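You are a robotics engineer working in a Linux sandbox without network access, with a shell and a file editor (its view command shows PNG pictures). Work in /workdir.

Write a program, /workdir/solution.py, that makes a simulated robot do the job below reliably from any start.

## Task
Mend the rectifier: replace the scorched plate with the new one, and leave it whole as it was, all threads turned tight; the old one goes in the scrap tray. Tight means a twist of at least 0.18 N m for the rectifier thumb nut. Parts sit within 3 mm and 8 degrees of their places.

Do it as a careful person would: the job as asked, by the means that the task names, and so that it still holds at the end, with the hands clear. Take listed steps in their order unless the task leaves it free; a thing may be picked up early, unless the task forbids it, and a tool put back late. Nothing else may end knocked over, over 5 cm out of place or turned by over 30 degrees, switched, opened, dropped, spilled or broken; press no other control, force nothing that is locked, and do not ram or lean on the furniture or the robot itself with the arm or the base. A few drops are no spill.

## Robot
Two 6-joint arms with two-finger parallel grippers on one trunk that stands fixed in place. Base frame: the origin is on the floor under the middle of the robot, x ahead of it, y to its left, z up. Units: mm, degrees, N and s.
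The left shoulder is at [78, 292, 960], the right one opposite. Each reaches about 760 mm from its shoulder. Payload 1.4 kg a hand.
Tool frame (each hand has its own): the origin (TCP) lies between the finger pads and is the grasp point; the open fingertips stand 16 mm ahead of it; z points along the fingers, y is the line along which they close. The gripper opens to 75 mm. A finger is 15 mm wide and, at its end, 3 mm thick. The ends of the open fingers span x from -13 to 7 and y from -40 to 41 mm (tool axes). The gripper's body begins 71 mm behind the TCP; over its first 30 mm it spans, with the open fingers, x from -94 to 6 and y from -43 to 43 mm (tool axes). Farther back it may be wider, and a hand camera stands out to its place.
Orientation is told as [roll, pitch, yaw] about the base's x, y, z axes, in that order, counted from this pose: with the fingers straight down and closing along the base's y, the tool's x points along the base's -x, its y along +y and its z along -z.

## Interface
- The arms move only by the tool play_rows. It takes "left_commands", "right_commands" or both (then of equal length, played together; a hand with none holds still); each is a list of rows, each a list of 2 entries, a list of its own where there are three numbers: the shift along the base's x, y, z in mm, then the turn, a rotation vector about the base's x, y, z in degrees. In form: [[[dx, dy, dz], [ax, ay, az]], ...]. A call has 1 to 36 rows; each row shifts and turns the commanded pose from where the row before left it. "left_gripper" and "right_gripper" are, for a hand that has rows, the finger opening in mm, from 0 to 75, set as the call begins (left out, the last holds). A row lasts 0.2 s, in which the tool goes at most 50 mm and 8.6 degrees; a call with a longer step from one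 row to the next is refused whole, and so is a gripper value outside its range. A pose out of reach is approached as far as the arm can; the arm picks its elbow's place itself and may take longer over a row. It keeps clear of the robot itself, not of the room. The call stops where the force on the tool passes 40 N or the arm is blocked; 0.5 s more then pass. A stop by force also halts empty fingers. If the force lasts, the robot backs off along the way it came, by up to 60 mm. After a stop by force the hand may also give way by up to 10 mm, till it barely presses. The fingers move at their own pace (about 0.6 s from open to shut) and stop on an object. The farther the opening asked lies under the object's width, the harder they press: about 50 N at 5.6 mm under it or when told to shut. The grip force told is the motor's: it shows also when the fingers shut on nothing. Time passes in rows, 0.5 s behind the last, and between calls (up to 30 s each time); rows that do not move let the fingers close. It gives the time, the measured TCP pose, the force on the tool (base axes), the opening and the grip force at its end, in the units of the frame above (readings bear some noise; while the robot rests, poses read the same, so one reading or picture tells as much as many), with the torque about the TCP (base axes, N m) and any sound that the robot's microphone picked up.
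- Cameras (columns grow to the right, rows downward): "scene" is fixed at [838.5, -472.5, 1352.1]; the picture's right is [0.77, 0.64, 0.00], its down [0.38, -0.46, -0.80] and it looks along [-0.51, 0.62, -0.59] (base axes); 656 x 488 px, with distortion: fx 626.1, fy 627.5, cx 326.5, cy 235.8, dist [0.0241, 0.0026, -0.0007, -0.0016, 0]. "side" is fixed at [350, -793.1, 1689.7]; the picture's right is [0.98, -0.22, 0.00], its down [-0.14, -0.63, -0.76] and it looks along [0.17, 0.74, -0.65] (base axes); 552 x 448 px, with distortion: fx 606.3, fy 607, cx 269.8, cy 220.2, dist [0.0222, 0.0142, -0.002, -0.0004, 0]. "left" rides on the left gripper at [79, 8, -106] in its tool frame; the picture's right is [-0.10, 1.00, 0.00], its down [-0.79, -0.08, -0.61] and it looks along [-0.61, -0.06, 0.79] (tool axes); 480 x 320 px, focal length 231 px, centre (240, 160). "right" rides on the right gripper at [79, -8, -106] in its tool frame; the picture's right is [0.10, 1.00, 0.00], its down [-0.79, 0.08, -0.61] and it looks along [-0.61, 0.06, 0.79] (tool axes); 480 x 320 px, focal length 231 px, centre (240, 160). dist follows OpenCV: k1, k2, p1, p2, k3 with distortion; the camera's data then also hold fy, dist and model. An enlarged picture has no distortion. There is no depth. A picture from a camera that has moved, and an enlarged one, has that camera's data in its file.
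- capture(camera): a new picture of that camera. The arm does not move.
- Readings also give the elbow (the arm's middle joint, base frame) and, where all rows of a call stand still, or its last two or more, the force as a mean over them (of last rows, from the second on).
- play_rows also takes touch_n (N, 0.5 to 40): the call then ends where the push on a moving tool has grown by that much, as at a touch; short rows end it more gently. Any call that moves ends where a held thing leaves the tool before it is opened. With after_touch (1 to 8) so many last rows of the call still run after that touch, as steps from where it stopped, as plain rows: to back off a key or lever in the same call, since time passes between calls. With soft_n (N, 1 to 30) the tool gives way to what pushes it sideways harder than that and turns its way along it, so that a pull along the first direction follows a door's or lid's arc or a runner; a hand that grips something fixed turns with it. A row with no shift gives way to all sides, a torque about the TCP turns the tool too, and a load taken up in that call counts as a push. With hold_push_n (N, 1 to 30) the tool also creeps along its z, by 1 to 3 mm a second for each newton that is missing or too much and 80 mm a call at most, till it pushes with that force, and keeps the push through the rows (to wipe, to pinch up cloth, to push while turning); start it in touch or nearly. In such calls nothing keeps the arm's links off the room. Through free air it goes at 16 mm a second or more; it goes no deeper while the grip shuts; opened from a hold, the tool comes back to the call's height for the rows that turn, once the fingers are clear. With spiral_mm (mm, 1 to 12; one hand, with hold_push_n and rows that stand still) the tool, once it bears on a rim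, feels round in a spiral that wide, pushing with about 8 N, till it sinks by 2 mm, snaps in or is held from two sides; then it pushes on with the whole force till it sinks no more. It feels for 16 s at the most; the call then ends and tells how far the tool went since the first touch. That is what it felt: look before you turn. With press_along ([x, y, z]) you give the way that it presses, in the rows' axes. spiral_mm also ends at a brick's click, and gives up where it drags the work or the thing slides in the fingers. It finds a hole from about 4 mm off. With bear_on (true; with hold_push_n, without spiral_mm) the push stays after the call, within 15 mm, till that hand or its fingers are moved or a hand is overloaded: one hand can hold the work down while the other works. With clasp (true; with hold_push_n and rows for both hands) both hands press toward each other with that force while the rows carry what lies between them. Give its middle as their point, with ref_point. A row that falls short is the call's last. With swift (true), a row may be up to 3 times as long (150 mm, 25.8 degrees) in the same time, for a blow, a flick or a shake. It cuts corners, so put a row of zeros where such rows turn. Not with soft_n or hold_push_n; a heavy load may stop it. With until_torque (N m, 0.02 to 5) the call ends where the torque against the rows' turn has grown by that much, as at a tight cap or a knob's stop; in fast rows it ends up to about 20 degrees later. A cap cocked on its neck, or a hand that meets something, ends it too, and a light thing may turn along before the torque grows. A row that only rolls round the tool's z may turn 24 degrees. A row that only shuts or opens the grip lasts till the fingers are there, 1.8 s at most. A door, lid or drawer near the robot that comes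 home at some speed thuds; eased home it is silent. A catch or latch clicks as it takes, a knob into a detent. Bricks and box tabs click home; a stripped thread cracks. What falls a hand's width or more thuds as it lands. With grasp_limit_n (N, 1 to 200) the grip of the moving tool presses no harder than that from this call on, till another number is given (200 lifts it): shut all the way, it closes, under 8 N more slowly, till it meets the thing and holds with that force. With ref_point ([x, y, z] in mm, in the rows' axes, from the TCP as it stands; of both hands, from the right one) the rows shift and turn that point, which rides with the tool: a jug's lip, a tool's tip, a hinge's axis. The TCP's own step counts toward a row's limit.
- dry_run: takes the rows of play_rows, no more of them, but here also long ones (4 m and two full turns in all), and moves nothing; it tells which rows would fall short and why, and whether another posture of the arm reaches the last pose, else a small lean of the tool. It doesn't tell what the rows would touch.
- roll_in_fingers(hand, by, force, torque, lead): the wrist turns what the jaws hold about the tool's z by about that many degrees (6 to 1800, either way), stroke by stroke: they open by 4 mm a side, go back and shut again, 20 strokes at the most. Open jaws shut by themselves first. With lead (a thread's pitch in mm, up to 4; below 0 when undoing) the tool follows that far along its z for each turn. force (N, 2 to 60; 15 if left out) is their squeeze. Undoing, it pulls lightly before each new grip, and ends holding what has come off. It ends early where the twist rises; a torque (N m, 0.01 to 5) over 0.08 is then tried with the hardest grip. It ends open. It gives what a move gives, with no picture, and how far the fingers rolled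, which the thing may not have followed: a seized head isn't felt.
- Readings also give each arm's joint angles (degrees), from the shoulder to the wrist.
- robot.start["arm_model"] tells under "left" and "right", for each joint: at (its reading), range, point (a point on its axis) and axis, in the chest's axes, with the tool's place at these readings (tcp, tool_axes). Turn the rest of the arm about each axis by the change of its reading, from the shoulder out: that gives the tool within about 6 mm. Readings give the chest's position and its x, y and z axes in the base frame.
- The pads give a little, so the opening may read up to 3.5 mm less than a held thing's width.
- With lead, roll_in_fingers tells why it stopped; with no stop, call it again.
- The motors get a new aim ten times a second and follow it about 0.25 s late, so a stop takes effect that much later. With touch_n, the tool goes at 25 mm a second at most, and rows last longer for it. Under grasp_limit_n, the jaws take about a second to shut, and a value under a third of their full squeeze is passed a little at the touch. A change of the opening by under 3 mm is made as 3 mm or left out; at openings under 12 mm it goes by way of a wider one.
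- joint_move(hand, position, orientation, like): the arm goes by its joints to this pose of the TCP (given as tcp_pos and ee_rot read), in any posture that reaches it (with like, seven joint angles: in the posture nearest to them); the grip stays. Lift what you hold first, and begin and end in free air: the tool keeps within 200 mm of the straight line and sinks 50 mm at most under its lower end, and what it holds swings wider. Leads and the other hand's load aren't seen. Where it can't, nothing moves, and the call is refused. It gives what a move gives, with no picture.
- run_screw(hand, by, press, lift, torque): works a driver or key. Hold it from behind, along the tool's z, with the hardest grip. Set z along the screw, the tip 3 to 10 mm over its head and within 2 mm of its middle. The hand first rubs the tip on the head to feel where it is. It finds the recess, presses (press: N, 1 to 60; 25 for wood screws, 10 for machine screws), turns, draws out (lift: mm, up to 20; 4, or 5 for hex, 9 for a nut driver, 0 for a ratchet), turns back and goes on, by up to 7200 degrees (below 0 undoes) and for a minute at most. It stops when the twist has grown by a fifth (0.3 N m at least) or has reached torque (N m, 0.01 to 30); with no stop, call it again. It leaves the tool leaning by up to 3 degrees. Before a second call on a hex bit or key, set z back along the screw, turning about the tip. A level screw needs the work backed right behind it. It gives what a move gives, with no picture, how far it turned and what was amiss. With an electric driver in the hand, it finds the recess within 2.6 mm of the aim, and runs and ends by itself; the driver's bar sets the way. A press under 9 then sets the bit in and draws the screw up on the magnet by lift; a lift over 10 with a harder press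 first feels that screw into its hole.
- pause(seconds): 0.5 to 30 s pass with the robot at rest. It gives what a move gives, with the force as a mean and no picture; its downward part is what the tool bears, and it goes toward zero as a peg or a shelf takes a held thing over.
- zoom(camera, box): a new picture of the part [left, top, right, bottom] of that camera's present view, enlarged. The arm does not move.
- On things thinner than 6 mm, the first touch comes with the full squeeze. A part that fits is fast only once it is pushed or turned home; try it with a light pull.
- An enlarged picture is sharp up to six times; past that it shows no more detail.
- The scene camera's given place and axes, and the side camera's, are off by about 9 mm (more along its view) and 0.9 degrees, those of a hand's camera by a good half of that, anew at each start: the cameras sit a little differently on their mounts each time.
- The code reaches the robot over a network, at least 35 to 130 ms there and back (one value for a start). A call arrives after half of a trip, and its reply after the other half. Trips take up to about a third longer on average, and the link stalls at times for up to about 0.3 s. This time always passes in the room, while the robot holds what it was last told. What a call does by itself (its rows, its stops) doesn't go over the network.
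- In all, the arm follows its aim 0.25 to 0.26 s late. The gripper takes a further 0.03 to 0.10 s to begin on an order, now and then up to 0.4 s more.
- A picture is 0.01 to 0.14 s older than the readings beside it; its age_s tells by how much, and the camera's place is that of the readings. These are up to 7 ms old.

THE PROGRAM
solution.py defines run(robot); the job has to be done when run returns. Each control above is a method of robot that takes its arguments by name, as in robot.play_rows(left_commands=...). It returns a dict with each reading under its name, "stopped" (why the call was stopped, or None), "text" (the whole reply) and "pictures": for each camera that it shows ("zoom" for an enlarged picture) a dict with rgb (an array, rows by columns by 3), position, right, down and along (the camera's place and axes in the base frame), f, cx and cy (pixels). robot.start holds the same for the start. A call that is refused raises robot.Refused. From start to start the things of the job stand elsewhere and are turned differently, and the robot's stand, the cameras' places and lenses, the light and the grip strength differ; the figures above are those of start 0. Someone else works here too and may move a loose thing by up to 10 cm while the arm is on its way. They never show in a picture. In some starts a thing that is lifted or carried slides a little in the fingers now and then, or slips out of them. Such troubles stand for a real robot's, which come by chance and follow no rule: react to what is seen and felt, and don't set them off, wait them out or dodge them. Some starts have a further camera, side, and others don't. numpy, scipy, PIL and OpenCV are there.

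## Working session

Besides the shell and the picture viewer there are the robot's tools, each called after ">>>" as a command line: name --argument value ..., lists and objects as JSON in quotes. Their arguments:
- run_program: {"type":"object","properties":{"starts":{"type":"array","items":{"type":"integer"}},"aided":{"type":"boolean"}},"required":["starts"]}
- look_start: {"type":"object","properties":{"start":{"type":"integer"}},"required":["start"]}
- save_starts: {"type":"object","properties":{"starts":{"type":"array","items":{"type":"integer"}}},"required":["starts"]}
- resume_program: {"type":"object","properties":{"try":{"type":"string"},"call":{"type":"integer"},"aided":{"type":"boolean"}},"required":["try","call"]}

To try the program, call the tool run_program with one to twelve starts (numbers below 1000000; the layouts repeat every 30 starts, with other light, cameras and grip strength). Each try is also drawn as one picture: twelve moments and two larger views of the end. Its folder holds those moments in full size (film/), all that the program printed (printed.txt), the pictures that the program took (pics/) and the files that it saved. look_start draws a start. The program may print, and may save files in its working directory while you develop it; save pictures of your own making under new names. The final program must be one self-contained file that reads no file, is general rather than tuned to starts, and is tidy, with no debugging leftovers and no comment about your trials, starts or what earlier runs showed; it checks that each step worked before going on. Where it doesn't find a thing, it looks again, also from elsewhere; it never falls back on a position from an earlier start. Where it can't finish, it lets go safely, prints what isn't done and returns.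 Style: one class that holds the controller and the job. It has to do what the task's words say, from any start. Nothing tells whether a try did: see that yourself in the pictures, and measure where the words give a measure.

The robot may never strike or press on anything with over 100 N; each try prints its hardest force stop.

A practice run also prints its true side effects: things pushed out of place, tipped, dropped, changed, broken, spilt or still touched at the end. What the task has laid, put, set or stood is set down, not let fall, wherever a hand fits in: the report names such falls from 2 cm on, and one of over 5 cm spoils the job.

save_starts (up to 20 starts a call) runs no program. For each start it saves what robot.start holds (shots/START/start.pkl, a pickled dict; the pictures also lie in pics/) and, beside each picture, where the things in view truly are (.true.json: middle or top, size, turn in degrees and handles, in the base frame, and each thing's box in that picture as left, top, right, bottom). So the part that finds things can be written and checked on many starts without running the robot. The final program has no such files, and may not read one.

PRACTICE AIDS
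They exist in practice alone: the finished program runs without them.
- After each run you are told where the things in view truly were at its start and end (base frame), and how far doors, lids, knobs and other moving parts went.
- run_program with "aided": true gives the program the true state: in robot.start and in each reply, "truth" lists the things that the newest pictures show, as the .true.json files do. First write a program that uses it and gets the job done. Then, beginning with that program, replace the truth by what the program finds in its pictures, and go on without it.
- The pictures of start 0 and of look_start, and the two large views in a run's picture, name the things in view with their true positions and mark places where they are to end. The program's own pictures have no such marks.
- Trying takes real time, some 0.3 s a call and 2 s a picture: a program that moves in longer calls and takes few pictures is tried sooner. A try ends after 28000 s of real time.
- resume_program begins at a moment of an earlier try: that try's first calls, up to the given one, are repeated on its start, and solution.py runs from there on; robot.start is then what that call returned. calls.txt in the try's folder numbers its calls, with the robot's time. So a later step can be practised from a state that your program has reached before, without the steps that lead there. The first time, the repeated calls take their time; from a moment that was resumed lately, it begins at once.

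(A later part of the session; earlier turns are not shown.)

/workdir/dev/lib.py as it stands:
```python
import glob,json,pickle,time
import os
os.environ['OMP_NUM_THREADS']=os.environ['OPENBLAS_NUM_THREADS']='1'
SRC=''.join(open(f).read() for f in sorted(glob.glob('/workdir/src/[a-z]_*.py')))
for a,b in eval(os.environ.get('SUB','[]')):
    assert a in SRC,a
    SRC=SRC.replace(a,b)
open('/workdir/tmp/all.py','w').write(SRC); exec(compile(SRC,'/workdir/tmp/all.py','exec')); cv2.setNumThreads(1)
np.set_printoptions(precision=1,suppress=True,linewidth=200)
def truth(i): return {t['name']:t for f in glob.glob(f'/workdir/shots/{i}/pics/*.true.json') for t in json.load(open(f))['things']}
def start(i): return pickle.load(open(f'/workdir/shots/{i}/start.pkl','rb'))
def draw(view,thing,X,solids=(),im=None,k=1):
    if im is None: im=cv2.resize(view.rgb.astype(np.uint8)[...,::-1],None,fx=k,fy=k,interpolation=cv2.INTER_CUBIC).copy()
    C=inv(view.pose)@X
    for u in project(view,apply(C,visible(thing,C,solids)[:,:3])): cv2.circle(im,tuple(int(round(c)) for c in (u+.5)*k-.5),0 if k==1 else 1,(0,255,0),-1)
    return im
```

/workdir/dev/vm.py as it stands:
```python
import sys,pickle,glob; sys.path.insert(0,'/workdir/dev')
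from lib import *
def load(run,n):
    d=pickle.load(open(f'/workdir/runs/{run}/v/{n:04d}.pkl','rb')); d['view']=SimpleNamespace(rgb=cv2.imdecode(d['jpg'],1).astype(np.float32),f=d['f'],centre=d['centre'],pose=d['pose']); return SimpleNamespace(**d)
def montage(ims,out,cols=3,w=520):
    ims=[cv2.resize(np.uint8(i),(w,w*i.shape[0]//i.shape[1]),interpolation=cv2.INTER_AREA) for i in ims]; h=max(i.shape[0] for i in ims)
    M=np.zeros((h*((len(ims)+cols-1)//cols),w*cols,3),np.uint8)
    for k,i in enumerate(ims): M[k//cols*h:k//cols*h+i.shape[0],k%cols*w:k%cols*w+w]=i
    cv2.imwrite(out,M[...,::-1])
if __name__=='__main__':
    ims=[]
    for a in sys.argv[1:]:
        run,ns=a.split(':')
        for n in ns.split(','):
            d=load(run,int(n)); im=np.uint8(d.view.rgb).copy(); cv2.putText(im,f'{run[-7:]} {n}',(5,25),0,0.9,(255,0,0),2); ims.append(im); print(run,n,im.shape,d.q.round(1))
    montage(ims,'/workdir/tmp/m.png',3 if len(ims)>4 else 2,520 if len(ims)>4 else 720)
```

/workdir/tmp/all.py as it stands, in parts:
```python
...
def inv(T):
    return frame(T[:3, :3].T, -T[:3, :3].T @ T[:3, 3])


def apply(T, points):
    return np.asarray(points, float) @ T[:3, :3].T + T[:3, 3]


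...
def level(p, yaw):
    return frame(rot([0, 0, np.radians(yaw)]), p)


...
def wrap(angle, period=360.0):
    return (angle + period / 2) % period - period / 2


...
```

View /workdir/tmp/m.png

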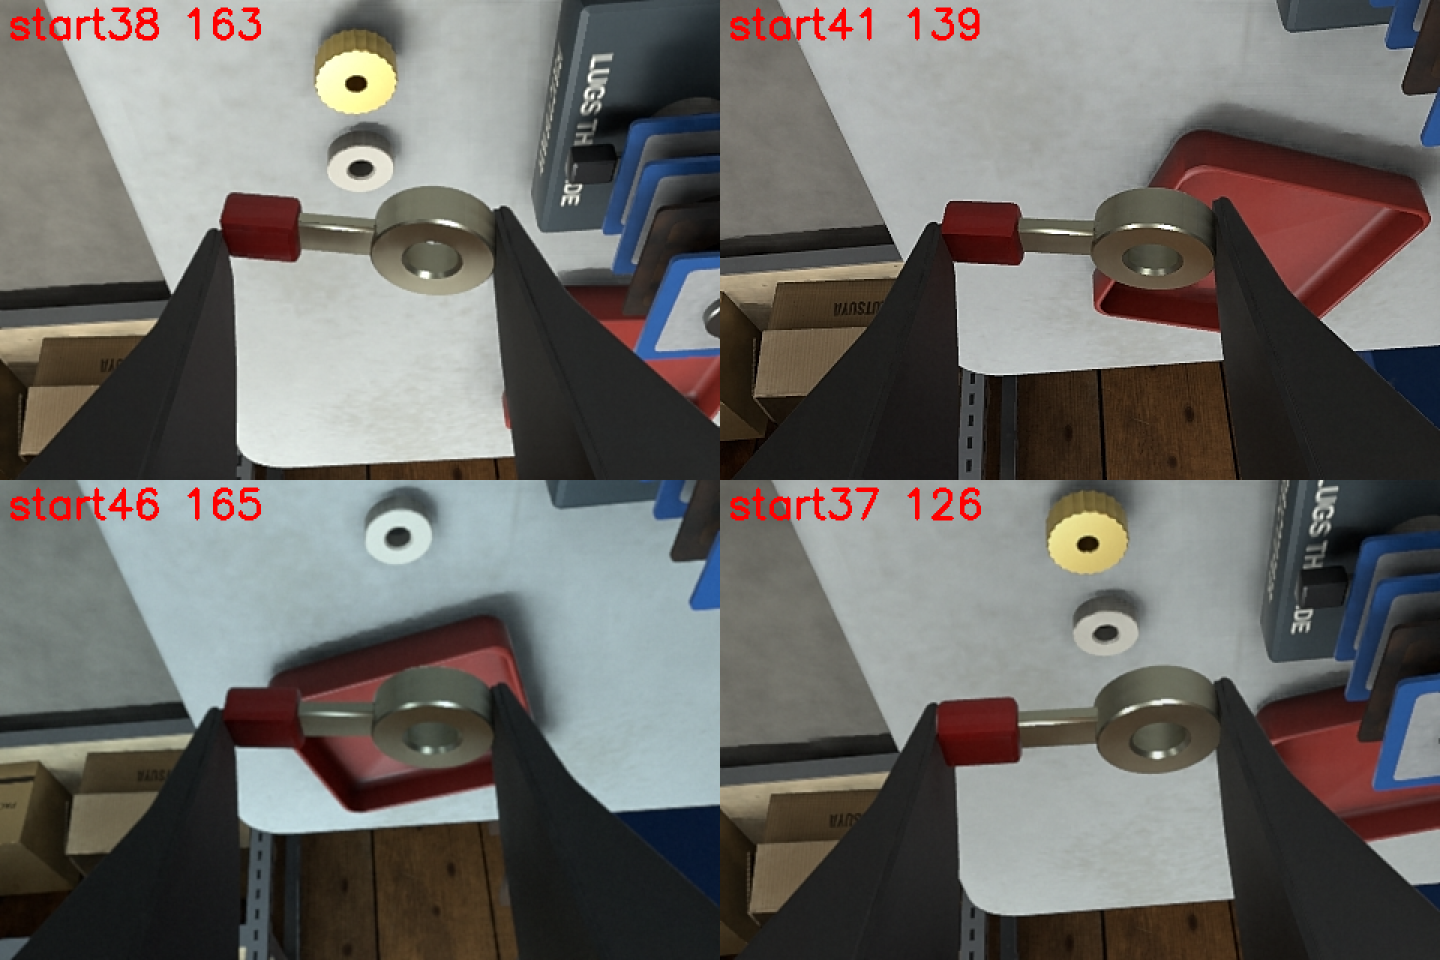

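```bash
cd /workdir; for s in 34 42; do echo == $s; grep -B14 -m1 "XX put_on" runs/024_start$s/printed.txt | cut -c1-170; done; awk '$1>=252 && $1<=260' runs/024_start34/plays.txt;  awk '$1>=297 && $1<=304' runs/024_start42/plays.txt
```

```text
== 34
 246  525.7       < lower 80.0 None (0,0) 4 -> True tip S[-4.  -0.3 82.6]y-0 gap 14.7 F [-1.9, 1.0, 0.7] T -0.01
 247  526.8       < release  -> None tip S[-2.5  0.3 83. ]y-0 gap 37.7 F [-0.4, 0.3, 0.2] T 0.02
 249  528.4       stack [509.2 116.1 739.6] d [0.1 0.6 0.2] fix [-0.  -0.3 -0.7] yaw -42.7 (-1, 0, 1) q=0.89
 249  528.4       < see_on_stud view spacer -> S[ 0.   0.  80.1]y0 
 249  528.4   bring plate put_on
 249  528.4     pick_up plate
 249  528.4       < way_to_grip plate -> S[-124.3 -129.7   -0.6]y-0 
 251  534.7       bench plate 25 True S[-124.3 -129.7   -0.6]y-0 -> S[-124.7 -130.1    0.3]y-0 q=0.93
 251  534.7       < way_to_grip plate -> S[-124.5 -130.1    0.1]y-0 
 256  546.1       < settle S[-128.5 -130.1    1.6]y-0 1.5 -> None tip S[-134.8 -130.9    1. ]y-0 gap 71.6 F [-2.7, 3.5, 7.4] T -0.15
 257  547.6       < grasp plate S[-124.5 -130.1    0.1]y-0 -> None tip S[-116.2 -129.1    3.4]y-0 gap 48.8 F [-0.9, 0.9, 1.2] T -0.04
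 257  547.6     put_on plate
 259  552.5       find_stack 
 263  557.2         stack [508.7 116.3 740.5] d [0. 0. 0.] fix [-0.  0. -0.] yaw -42.8 (-1, 0, 1) q=0.93
 265  561.9     XX put_on plate RuntimeError('the stack is not where it was') tip S[ 25.5   0.8 158.6]y1 gap 48.8 F [-0.7, 0.8, 0.5] T 0.02
== 42
 291  610.7       < lower 80.0 None (0,0) 4 -> True tip S[-3.   0.4 82.5]y-0 gap 14.7 F [-1.4, 0.7, -0.3] T -0.02
 292  611.6       < release  -> None tip S[-4.   0.  81.4]y-0 gap 37.7 F [0.0, 0.6, -0.6] T 0.02
 294  613.3       stack [513.6  37.7 738.6] d [-0.  -0.1  0. ] fix [0.  0.1 0.1] yaw -45.7 (-1, 0, 1) q=0.93
 294  613.3       < see_on_stud view spacer -> S[ 0.   0.  80.1]y-0 
 294  613.3   bring plate put_on
 294  613.3     pick_up plate
 294  613.3       < way_to_grip plate -> S[-159.9  -96.2    0.6]y-0 
 296  619.7       bench plate 25 True S[-159.9  -96.2    0.6]y-0 -> S[-160.4  -96.8    0.4]y-0 q=0.93
 296  619.7       < way_to_grip plate -> S[-160.1  -96.8    0.2]y-0 
 301  630.8       < settle S[-164.1  -96.8    1.7]y-0 1.5 -> None tip S[-171.6  -97.4    1. ]y-0 gap 71.5 F [-4.7, 3.4, 9.4] T 0.15
 302  632.2       < grasp plate S[-160.1  -96.8    0.2]y-0 -> None tip S[-151.1  -95.6    2.1]y-0 gap 48.8 F [-1.8, 1.5, 1.5] T -0.01
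 302  632.2     put_on plate
 304  636.9       stack [514.3  38.3 738.7] d [0.7 0.6 0.1] fix [-0.4 -0.3 -0.9] yaw -45.7 (-1, 0, 1) q=0.59
 305  636.9       load [-13.    0.   -0.4] [0. 0. 0.] q=0.33
 305  636.9     XX put_on plate RuntimeError('the plate has shifted in the fingers') tip S[ 31.1  -3.4 143.5]y-0 gap 48.8 F [2.6, -2.1, 0.3] T 0.02
252 6 [ 35.5  25.5 129.8   4.5  84.2  -4.3] [-0.21 -0.04 -0.04  1.71 -0.21  0.03] [-7.2 -0.4 -0.8] 71.6 [-1.5, 2.2, 6.0]
253 8 [ 35.5  25.6 129.7   4.5  84.   -4.7] [-0.24  0.04 -0.13  1.74 -0.38 -0.37] [-6.8 -0.4 -0.9] 71.6 [-0.2, 1.4, 5.2]
254 8 [ 35.6  25.3 130.2   3.9  84.4  -4.4] [-0.12 -0.25  0.35  1.14  0.   -0.06] [-6.9 -0.1 -0.6] 71.6 [-2.1, 1.9, 3.7]
255 8 [ 35.7  25.5 129.8   4.3  84.4  -4.6] [-0.04 -0.08  0.02  1.5   0.02 -0.27] [-6.5 -0.3 -0.6] 71.6 [-2.5, 2.6, 5.9]
256 8 [ 35.7  25.4 130.    4.   84.4  -4.4] [-0.   -0.14  0.17  1.24 -0.03 -0.06] [-6.3 -0.8 -0.6] 71.6 [-2.7, 3.5, 7.4]
257 1 [ 35.7  25.6 130.   -0.3  84.3  -4.3] [ 0.01  0.03  0.16 -3.08 -0.12  0.03] [12.3  1.1  1.8] 48.8 [-0.9, 0.9, 1.2]
258 20 [ 22.5  43.7  59.7  51.3  79.3 -15.5] [ 0.36 -0.17  0.28 -4.79 -0.68  1.35] [20.7  0.8  4.1] 48.8 [-4.8, 0.7, -1.0]
297 6 [ 37.7  28.1 126.    7.8  85.3  -7.3] [-0.1   0.06 -0.39  2.56  0.41 -0.  ] [-8.8  0.7 -0.6] 71.5 [-2.8, 1.5, 5.8]
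298 8 [ 37.5  28.2 125.9   8.   85.2  -7.3] [-0.27  0.13 -0.52  2.74  0.3   0.01] [-8.9  1.3 -0.6] 71.8 [-2.3, 0.4, 6.3]
299 8 [ 37.7  27.8 126.6   7.   85.1  -7.3] [-0.12 -0.22  0.19  1.73  0.22 -0.  ] [-8.4  0.3 -0.5] 71.5 [-3.1, 2.2, 7.3]
300 8 [ 37.8  27.7 126.8   6.5  85.1  -7.4] [-0.05 -0.29  0.45  1.26  0.17 -0.1 ] [-8.1 -0.2 -0.7] 71.5 [-4.0, 3.2, 8.7]
301 8 [ 37.8  27.9 126.5   6.9  85.   -7.4] [ 0.   -0.13  0.09  1.63  0.13 -0.09] [-7.5 -0.6 -0.6] 71.5 [-4.7, 3.4, 9.4]
302 1 [ 37.8  28.4 126.4   1.9  84.7  -7.4] [ 0.    0.37  0.04 -3.33 -0.19 -0.11] [13.   1.2  0.4] 48.8 [-1.8, 1.5, 1.5]
303 20 [ 30.1  59.9  33.4  62.9  81.  -14.1] [ 0.37  0.95  0.68 -5.63 -1.27  0.62] [22.4 -2.1 -7.4] 48.8 [2.6, -2.1, 0.3]
```

```bash
cd /workdir; grep -n "" runs/024_start32/printed.txt | sed -n '150,215p' | cut -c1-175
```

```text
150: 184  391.8       < settle S[-4.  0. 73.]y-0 1.5 -> None tip S[-5.2  0.3 72.6]y-0 gap 71.6 F [0.8, -0.4, 1.0] T 0.0
151: 185  393.3       < grasp scorched plate S[ 0.   0.  71.5]y-0 -> None tip S[-5.3  0.7 72.8]y-0 gap 48.7 F [1.2, -1.1, -0.5] T 0.01
152: 186  397.1       < lift_off  -> None tip S[ -6.6  -0.3 143.3]y-0 gap 48.7 F [0.2, 0.0, -0.2] T 0.0
153: 186  397.1     scrap scorched plate
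154: 186  397.1       < place_in_tray  -> S[169.4  19.7   3.4]y35 
155: 188  401.6       bench scrap tray 40 False S[181.4  43.1 -10.6]y36 -> S[179.6  62.3 -10.1]y36 q=0.43
156: 188  401.6       find scrap tray
157: 190  405.2         bench scrap tray 100 False S[165.4  94.1   0. ]y30 -> S[171.4  45.8   5.2]y36 q=0.38
158: 191  405.2         bench scrap tray 100 False S[244.7 -44.9   0. ]y30 -> S[220.5 -38.2  -4.2]y88 q=0.20
159: 192  405.2         bench scrap tray 100 False S[26.4 14.8  0. ]y30 -> S[-4.2 97.7  4. ]y90 q=0.23
160: 193  405.2         bench scrap tray 100 False S[ 105.7 -124.2    0. ]y30 -> S[114.8   0.6   5. ]y90 q=0.18
161: 194  405.2         bench scrap tray 100 False S[ 86.2 233.1   0. ]y30 -> S[ 31.3 157.9  -4.2]y90 q=0.17
162: 195  405.2         bench scrap tray 100 False S[-52.8 153.8   0. ]y30 -> S[ -4.4 152.5   4. ]y90 q=0.35
163: 197  410.4         bench scrap tray 100 True S[229.4 -16.7   0. ]y30 -> S[173.5  44.5   5.7]y36 q=0.56
164: 197  410.4       < place_in_tray  -> S[167.8  19.1  16.3]y36 
165: 199  414.7       bench scrap tray 40 True S[176.4  47.4   2.3]y36 -> S[172.6  45.    4.6]y36 q=0.55
166: 200  414.7       load [ 1.4 -0.2  1.7] [-1.1  0.  -0.2] q=0.81
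167: 200  414.7       < place_in_tray  -> S[167.1  19.7  14.3]y36 
168: 202  419.3       < release 62 -> None tip S[166.1  15.8  15.1]y36 gap 61.7 F [-4.1, 2.1, 0.8] T -0.01
169: 204  421.6       bench scorched plate 30 True S[166.   15.2   5.8]y36 -> S[172.8  10.4   7.2]y37 q=0.74
170: 204  421.6 fit_new_plate 
171: 204  421.6   bring new plate put_on
172: 204  421.6     pick_up new plate
173: 204  421.6       < way_to_grip new plate -> S[-147.9   -2.2    9.4]y-1 
174: 206  427.4       bench new plate 25 True S[-147.9   -2.2    9.4]y-1 -> S[-151.3   -5.9   17.3]y-0 q=0.95
175: 206  427.4       < way_to_grip new plate -> S[-151.3   -5.9   17.3]y-0 
176: 208  431.8       < settle S[-155.3   -5.9   18.8]y-0 1.5 -> None tip S[-155.8   -4.8   17.9]y-0 gap 71.6 F [1.4, 1.1, -0.6] T 0.02
177: 209  433.2       < grasp new plate S[-151.3   -5.9   17.3]y-0 -> None tip S[-155.9   -4.7   17.9]y-0 gap 48.7 F [0.4, 0.0, -1.9] T 0.02
178: 209  433.2     put_on new plate
179: 211  437.3       stack [503.  177.7 739.2] d [-0.   0.   0.3] fix [-0.   0.  -0.8] yaw -45.4 (-1, 0, 1) q=0.94
180: 212  437.3       load [ 0.6 -0.1  1.5] [0.9 0.3 0.1] q=0.89
181: 216  447.0       < settle S[ -4.5   0.1 141. ]y-0 1.0 -> None tip S[ -4.9   0.5 141. ]y0 gap 48.7 F [1.0, -0.8, 0.6] T -0.03
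182: 217  449.2       < lower 129.0 None (0,0) -> True tip S[ -4.5  -0.9 128.4]y-0 gap 48.7 F [1.7, -0.1, -0.2] T -0.02
183: 218  451.0       < lower 117.6 None (0,0) 4 -> True tip S[ -4.3   0.3 118.1]y-0 gap 48.7 F [-0.2, 0.6, 0.7] T 0.0
184: 219  452.9       < lower 106.2 None (0,0) 4 -> True tip S[ -4.6  -0.4 106.3]y0 gap 48.7 F [1.4, -0.3, -0.3] T -0.01
185: 220  454.7       < lower 94.8 None (0,0) 4 -> True tip S[-4.6  0.4 95.6]y0 gap 48.7 F [1.4, -0.6, 0.9] T 0.01
186: 221  456.7       < lower 83.4 None (0,0) 4 -> True tip S[-4.6 -0.3 84.2]y0 gap 48.7 F [-0.3, -0.3, 0.2] T 0.0
187: 222  458.7       < lower 72.0 None (0,0) 4 -> True tip S[-4.8  0.2 73.4]y0 gap 48.7 F [0.5, -0.3, 1.4] T -0.01
188: 223  459.7       < release  -> None tip S[-3.8  1.1 73.4]y0 gap 71.6 F [1.8, -1.2, 0.2] T 0.0
189: 225  461.3       stack [503.2 177.9 739.4] d [0.1 0.2 0.2] fix [-0.  -0.1 -0.5] yaw -45.4 (-1, 0, 1) q=0.94
190: 225  461.3       < see_on_stud view new plate -> S[ 0.  0. 72.]y-0 
191: 225  461.3 put_together 
192: 225  461.3   bring spacer put_on
193: 225  461.3     pick_up spacer
194: 225  461.3       < way_to_grip spacer -> S[ 85.7 -80.9  -0. ]y0 
195: 227  470.4       bench spacer 25 False S[ 85.7 -80.9  -0. ]y0 -> S[ 71.2 -77.5  -7.8]y-0 q=0.23
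196: 227  470.4       find spacer (([505.6  60.1 739.4],10))
197: 229  474.3         bench spacer 100 True S[117.4 -80.1   0. ]y30 -> S[93.6  9.5 -3.7]y30 q=0.64
198: 229  474.3       XX way_to_grip spacer RuntimeError('the hand cannot get at it') tip S[ -46.5 -178.3  156.2]y30 gap 37.8 F [-0.1, -0.3, -1.4] T -0.04
199: 229  474.3     XX pick_up spacer RuntimeError('the hand cannot get at it') tip S[ -46.5 -178.3  156.2]y30 gap 37.8 F [-0.1, -0.3, -1.4] T -0.04
200:spacer: the hand cannot get at it
201: 229  474.3     recover spacer
202: 232  478.3     pick_up spacer
203: 232  478.3       XX way_to_grip spacer RuntimeError('the hand cannot get at it') tip S[ -3.1   0.6 159.1]y0 gap 37.8 F [0.5, -0.1, -0.1] T 0.01
204: 232  478.3     XX pick_up spacer RuntimeError('the hand cannot get at it') tip S[ -3.1   0.6 159.1]y0 gap 37.8 F [0.5, -0.1, -0.1] T 0.01
205:spacer: the hand cannot get at it
206: 232  478.3     recover spacer
207: 235  481.6     pick_up spacer
208: 235  481.6       XX way_to_grip spacer RuntimeError('the hand cannot get at it') tip S[ -3.7   0.8 157.9]y0 gap 37.8 F [-3.1, 0.8, -1.2] T 0.01
209: 235  481.6     XX pick_up spacer RuntimeError('the hand cannot get at it') tip S[ -3.7   0.8 157.9]y0 gap 37.8 F [-3.1, 0.8, -1.2] T 0.01
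210:spacer: the hand cannot get at it
211: 235  481.6     recover spacer
212: 238  484.9     pick_up spacer
213: 238  484.9       XX way_to_grip spacer RuntimeError('the hand cannot get at it') tip S[ -3.3  -0.2 158. ]y-0 gap 37.8 F [0.0, -0.2, 0.3] T 0.0
214: 238  484.9     XX pick_up spacer RuntimeError('the hand cannot get at it') tip S[ -3.3  -0.2 158. ]y-0 gap 37.8 F [0.0, -0.2, 0.3] T 0.0
215:spacer: the hand cannot get at it
```

```bash
cd /workdir; grep -B12 -A50 -m1 '!!' runs/024_start43/printed.txt | cut -c1-175; ls runs/024_start43 runs/024_start43/film
```

```text
 160  349.3       bench plate 12 True S[-150.8  -90.    -0.4]y-0 -> S[-151.5  -90.2   -1.6]y-0 q=0.94
 160  349.3   bring spacer park
 160  349.3     take_off spacer
 162  353.8       stack [506.7 209.4 741.5] d [-0.7 -0.4 -0.6] fix [ 0.3  0.2 -0.1] yaw -44.7 None q=0.90
 162  353.8       < see_on_stud view spacer -> S[ 0.   0.  80.5]y-0 
 164  357.2       stack [506.7 208.8 740.4] d [ 0.1 -0.7 -1. ] fix [-0.1  0.4  0.9] yaw -44.6 None q=0.86
 166  360.4       < grasp spacer S[ 0.   0.  79.5]y-0 -> None tip S[-4.9  0.3 81.8]y0 gap 14.8 F [-0.4, -0.6, -0.9] T -0.03
 167  364.0       < lift_off  -> None tip S[ -4.6   1.3 147.9]y0 gap 14.8 F [-0.7, 0.5, -1.5] T -0.01
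 167  364.0     park spacer
 167  364.0       free_spot 13 21.0
 169  367.4       < free_spot  -> S[ -60. -128.    0.]y0 
 170  367.4       load [ 1.4 -0.1  1.3] [ 0.1  0.7 -0. ] q=0.69
 171  370.9       !! play_rows stopped in row 12 (left hand): the held thing left the tool; the commanded pose is now the measured one []
 171  370.9     XX park spacer RuntimeError('stopped in row 12 (left hand): the held thing left the tool; the commanded pose is now the measured one') tip S[ -72.3 -130.5    9
spacer: stopped in row 12 (left hand): the held thing left the tool; the commanded pose is now the measured one
 171  370.9     recover spacer
 174  375.9     pick_up spacer
 174  375.9       < way_to_grip spacer -> S[ -72.3 -130.5    0. ]y0 
 176  380.3       bench spacer 25 False S[ -72.3 -130.5    0. ]y0 -> S[ -56.3 -110.1    0.3]y0 q=0.59
 176  380.3       find spacer (([363.6 166.7 740.4],10))
 178  384.1         bench spacer 100 False S[-113.6  -69.     0. ]y33 -> S[-102.1  -87.2    3.5]y33 q=0.42
 179  384.1         bench spacer 100 False S[ -26.2 -203.     0. ]y33 -> S[ -63.8 -106.7    4.3]y33 q=0.32
 180  384.1         bench spacer 100 False S[20.5 18.4  0. ]y33 -> S[38.3 17.6 -3.8]y33 q=0.53
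 181  384.1         bench spacer 100 False S[ 107.8 -115.6    0. ]y33 -> S[115.6   7.    4.6]y33 q=0.35
 182  384.1         bench spacer 100 False S[-200.9   65.1    0. ]y33 -> S[-177.3  134.9    3.5]y33 q=0.44
 183  384.1         bench spacer 100 False S[-66.9 152.4   0. ]y33 -> S[-92.2 236.2  -4.2]y33 q=0.29
 185  387.4         bench spacer 100 True S[-94.5 -57.1   0. ]y33 -> S[ -59.3 -109.1    2.1]y33 q=0.67
 185  387.4       < way_to_grip spacer -> S[ -58.6 -108.9    0.8]y0 
 187  391.4       bench spacer 25 True S[ -58.6 -108.9    0.8]y0 -> S[ -54.7 -110.8   -1.2]y-0 q=0.70
 187  391.4       < way_to_grip spacer -> S[ -55.4 -110.8   -0.5]y0 
 190  397.8       < settle S[ -59.4 -110.8    2.3]y0 1.5 -> None tip S[ -60.3 -111.3    1.8]y-0 gap 37.9 F [0.9, -0.9, -0.3] T 0.06
 191  398.8       < grasp spacer S[ -55.4 -110.8   -0.5]y0 -> None tip S[ -60.3 -111.6    1.8]y-0 gap 14.5 F [0.7, 0.0, 0.0] T -0.01
 191  398.8     park spacer
 191  398.8       free_spot 13 21.0
 193  402.4       < free_spot  -> S[ -60. -128.    0.]y0 
 194  402.4       load [ 0.6 -0.1  0.5] [0.8 0.4 0. ] q=0.71
 196  407.2       < release  -> None tip S[ -66.3 -127.5    2.2]y-0 gap 37.6 F [-0.7, 0.7, -0.4] T -0.01
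 198  408.8       bench spacer 12 True S[ -61.8 -127.7   -0.1]y-0 -> S[ -62.6 -127.7   -0. ]y-0 q=0.66
 198  408.8 scrap_old_plate 
 198  408.8   bring scorched plate scrap
 198  408.8     take_off scorched plate
 200  413.0       stack [506.7 209.7 740.3] d [-0.   1.  -0.2] fix [ 0.1 -0.5  0.6] yaw -44.5 None q=0.92
 200  413.0       < see_on_stud view scorched plate -> S[ 0.  0. 72.]y0 
 202  418.9       stack [507.4 209.4 738.8] d [ 0.7 -0.3 -1.4] fix [-0.4  0.3  0.8] yaw -44.5 None q=0.81
 204  423.4       < settle S[-4. -0. 73.]y0 1.5 -> None tip S[-4.8 -0.2 73.2]y-0 gap 71.5 F [-0.5, 0.3, -0.2] T 0.02
 205  424.8       < grasp scorched plate S[ 0.   0.  71.5]y0 -> None tip S[-4.5 -0.3 73.2]y-0 gap 48.8 F [-0.9, 0.2, 0.5] T -0.03
 206  428.7       < lift_off  -> None tip S[ -3.9   0.1 147. ]y-0 gap 48.8 F [2.7, -0.6, 0.2] T 0.0
 206  428.7     scrap scorched plate
 206  428.7       < place_in_tray  -> S[160.4 -26.   21.4]y23 
 208  432.8       bench scrap tray 40 True S[173.7  -9.8  10.3]y103 -> S[173.8 -11.9   4.9]y103 q=0.69
 209  432.8       load [-0.5 -0.3  0.9] [-0.3 -0.3  0.3] q=0.70
 209  432.8       < place_in_tray  -> S[164.7 -26.   12. ]y23 
 211  437.0       < release 62 -> None tip S[164.4 -24.5  13.2]y23 gap 61.8 F [1.2, 0.5, 0.6] T -0.01
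 213  439.4       bench scorched plate 30 False S[164.8 -24.3   6. ]y23 -> S[188.7 -34.    8.7]y100 q=0.34
 213  439.4     XX scrap scorched plate RuntimeError('it does not lie in the tray') tip S[135.3 -34.8  67.9]y23 gap 61.8 F [-4.3, 2.1, -0.2] T -0.01
scorched plate: it does not lie in the tray
 213  439.4     recover scorched plate
 216  443.6     pick_up scorched plate
 216  443.6       XX way_to_grip scorched plate RuntimeError('the hand cannot get at it') tip S[ -2.6   1.5 153.9]y0 gap 71.8 F [1.7, 0.1, -0.5] T 0.03
 216  443.6     XX pick_up scorched plate RuntimeError('the hand cannot get at it') tip S[ -2.6   1.5 153.9]y0 gap 71.8 F [1.7, 0.1, -0.5] T 0.03
scorched plate: the hand cannot get at it
 216  443.6     recover scorched plate
 219  448.7     pick_up scorched plate
runs/024_start43:
calls.txt
ck116.pkl
ck130.pkl
ck144.pkl
ck160.pkl
ck198.pkl
ck29.pkl
ck99.pkl
film
film.png
pics
plays.txt
printed.txt
solution.py
v

runs/024_start43/film:
00_0s.png
01_25s.png
02_53s.png
03_81s.png
04_109s.png
05_142s.png
06_169s.png
07_214s.png
08_268s.png
09_336s.png
10_398s.png
11_468s.png
```

```bash
cd /workdir; python dev/vm.py 024_start32:227,229 024_start43:176,213,208 024_start32:204; python - <<'E'
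import sys; sys.path.insert(0,'dev')
from vm import *
import os
run='024_start32'
prev={}
for f in sorted(os.listdir(f'runs/{run}/v')):
    d=load(run,int(f[:4]))
    for t in d.truth:
        p=np.array(t.get('middle') or t.get('top') or [0,0,0]) if isinstance(t,dict) else None
        n=t['name']
        if n in prev and np.linalg.norm(prev[n]-p)>2 and ('spacer' in n or 'tray' in n or 'tube' in n): print(f,n,prev[n],p)
        prev[n]=p
print(list(prev)); print(d.truth[0])
E
```

```text
024_start32 227 (320, 480, 3) [ 27.4  52.6  73.2  32.3  82.1 -16.7]
024_start32 229 (320, 480, 3) [ 38.   11.6 106.6  40.3  95.7  21.4]
024_start43 176 (320, 480, 3) [ 22.4  21.5 129.8  17.7  82.4 -20.1]
024_start43 213 (320, 480, 3) [22.1 55.  62.2 40.4 90.1  1.6]
024_start43 208 (320, 480, 3) [22.1 55.8 60.3 42.1 89.7  1.3]
024_start32 204 (320, 480, 3) [23.7 60.7 55.1 28.9 96.7 12.2]
['black lug', 'rectifier plate', 'plate spacer', 'new plate', 'red lug', 'stack insulator', 'pressure ring', 'rectifier thumb nut', 'scorched plate', 'scrap', 'rectifier block', 'plate rest', 'vacuum tube', 'scrap tray']
{'name': 'black lug', 'centre': [503.0, 164.0, 776.0], 'size': [22.0, 49.0, 8.0], 'yaw': -45.0, 'tilt': 0, 'foot_top_z': [772.0, 780.0]}
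```

View /workdir/tmp/m.png

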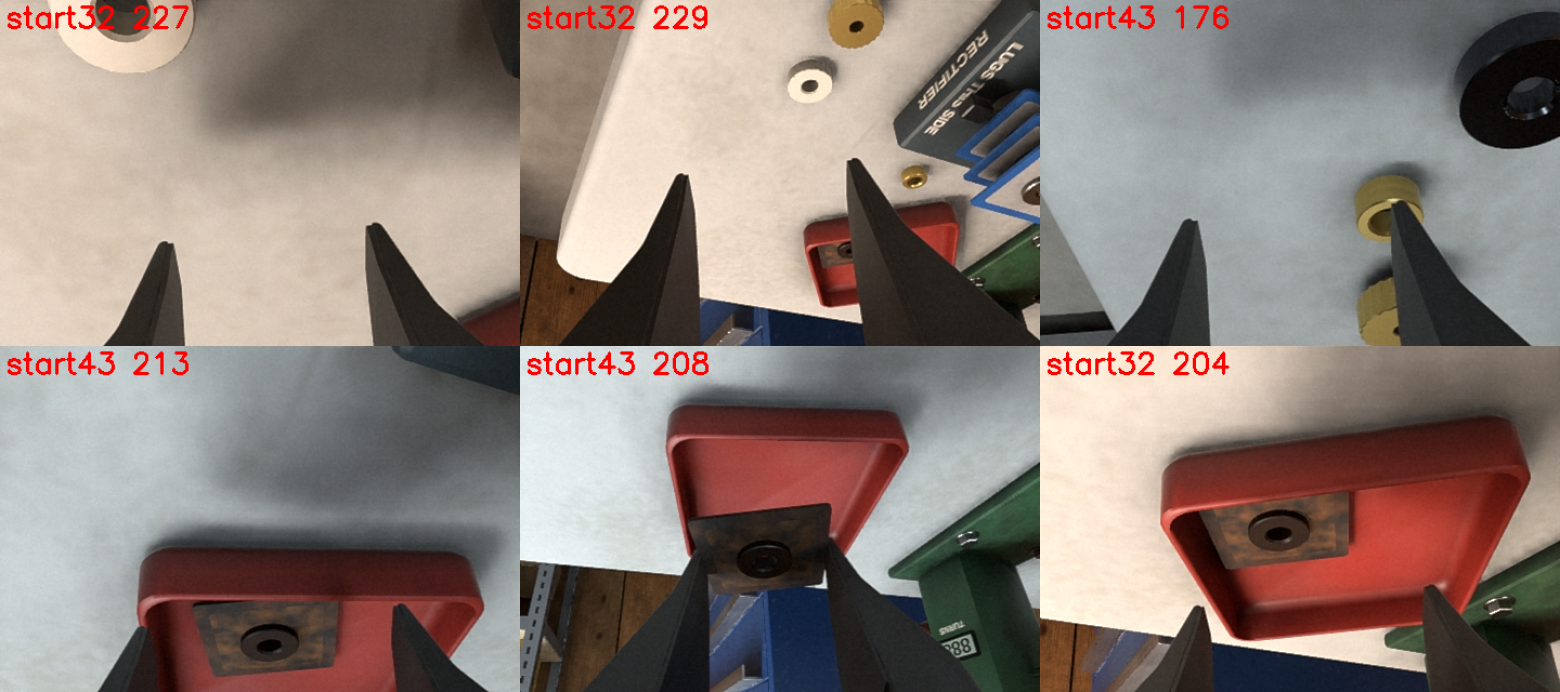

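```bash
cd /workdir; cat > dev/tr.py <<'E'
"""tr.py run [from to]: changes of the true things, in the S frame of the start's block"""
import sys,os; sys.path.insert(0,'/workdir/dev')
from vm import *
run=sys.argv[1]; a,b=(int(sys.argv[2]),int(sys.argv[3])) if len(sys.argv)>2 else (0,9999)
S=None; prev={}
for f in sorted(os.listdir(f'/workdir/runs/{run}/v')):
    d=load(run,int(f[:4]))
    if not d.truth: continue
    if S is None:
        for t in d.truth:
            if t['name']=='rectifier thumb nut': S=level(t['centre'][:2]+[740],-45)
        if S is None: continue
    for t in d.truth:
        p=np.r_[apply(inv(S),t['centre']),t.get('yaw',0)+45,t.get('tilt',0)]; n=t['name']
        old=prev.setdefault(n,[]); per=360 if 'lug' in n else 90
        if not any(np.linalg.norm(o[:3]-p[:3])<1.6 and (abs(wrap(o[3]-p[3],per))<3 or 'nut' in n or 'ring' in n or 'spacer' in n or 'insul' in n) for o in old):
            if a<=int(f[:4])<=b: print(f[:4],n,p)
            old.append(p)
E
python dev/tr.py 024_start32 160 240; python dev/tr.py 024_start43 160 240
```

```text
Traceback (most recent call last):
  File "/workdir/dev/tr.py", line 14, in <module>
    p=np.r_[apply(inv(S),t['centre']),t.get('yaw',0)+45,t.get('tilt',0)]; n=t['name']
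                         ~^^^^^^^^^^
KeyError: 'centre'
Traceback (most recent call last):
  File "/workdir/dev/tr.py", line 14, in <module>
    p=np.r_[apply(inv(S),t['centre']),t.get('yaw',0)+45,t.get('tilt',0)]; n=t['name']
                         ~^^^^^^^^^^
KeyError: 'centre'
```

```bash
cd /workdir; sed -i "s/    for t in d.truth:\n        p=/XX/; s/        p=np.r_\[apply(inv(S),t\['centre'\])/        if 'centre' not in t: continue\n        p=np.r_[apply(inv(S),t['centre'])/" dev/tr.py; python dev/tr.py 024_start32 160 240; echo; python dev/tr.py 024_start43 160 240; awk '$1>=225 && $1<=228' runs/024_start32/plays.txt; sed -n 225,228p runs/024_start32/calls.txt | cut -c1-200
```

```text
0161 rectifier plate [-150.6  -87.     4.     0.     0. ]
0172 plate spacer [ 53.  -79.9 129.   -6.    0. ]
0177 plate spacer [ 81.3 -81.3   4.   -6.    0. ]
0188 scorched plate [150.6   7.8  54.   34.   14. ]
0190 scorched plate [  3.5  -2.1 158.   30.    1. ]
0197 scorched plate [  66.5 -113.1  163.    30.     1. ]
0199 scorched plate [148.5   2.8  68.   35.   14. ]
0204 scorched plate [171.8  10.6   8.   37.    0. ]
0204 scrap tray [173.9  39.6  11.   37.    0. ]
0211 new plate [ -1.4  -1.4 151.    0.    1. ]
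0225 new plate [-0.7 -0.7 75.   0.   0. ]
0227 plate spacer [ 86.3   5.7   4.  -13.    0. ]

0160 rectifier plate [-151.3  -91.9    4.     0.     0. ]
0169 plate spacer [-106.1  -42.4  128.     1.     0. ]
0176 plate spacer [ -56.6 -110.3    4.   -99.   180. ]
0193 plate spacer [-106.8  -40.3  130.   -99.   179. ]
0198 plate spacer [ -63.6 -127.3    4.  -100.   180. ]
0208 scorched plate [138.6 -32.5  71.   23.    8. ]
0208 winder spindle [145.  180.3 105.   45.    0. ]
0208 counter reset key [220.6 179.6 137.   45.    0. ]
0213 scorched plate [165.5 -21.2   8.   23.    0. ]
0216 plate spacer [ 0.7 -0.7 68.   1.   0. ]
226 20 [ 27.4  52.6  73.2  32.3  82.1 -16.7] [-0.28 -0.29  0.25  0.03 -0.34 -0.27] [-1.1  1.4  1.3] 37.8 [-1.4, 1.2, 0.0]
228 15 [ 38.   11.6 106.6  40.3  95.7  21.4] [-0.    0.19  0.69 -1.12 -0.32 -0.21] [ 1.  -0.7 -3.8] 37.8 [-0.1, -0.3, -1.4]
225 461.4 s zoom
226 470.4 s play_rows
227 470.5 s zoom
228 474.3 s play_rows
```

```bash
cd /workdir; sed -n '/screw_on/,$p' runs/024_start30/printed.txt | cut -c1-150 | grep -v "stack \[" | tail -75; python dev/tr.py 024_start30 379 999
```

```text
0470 new plate [ 0.  0. 76. -3.  0.]
0470 rectifier plate [  0.   0.  92. -87.   0.]
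0470 red lug [-12.7   1.4 100.  -98.    0. ]
```

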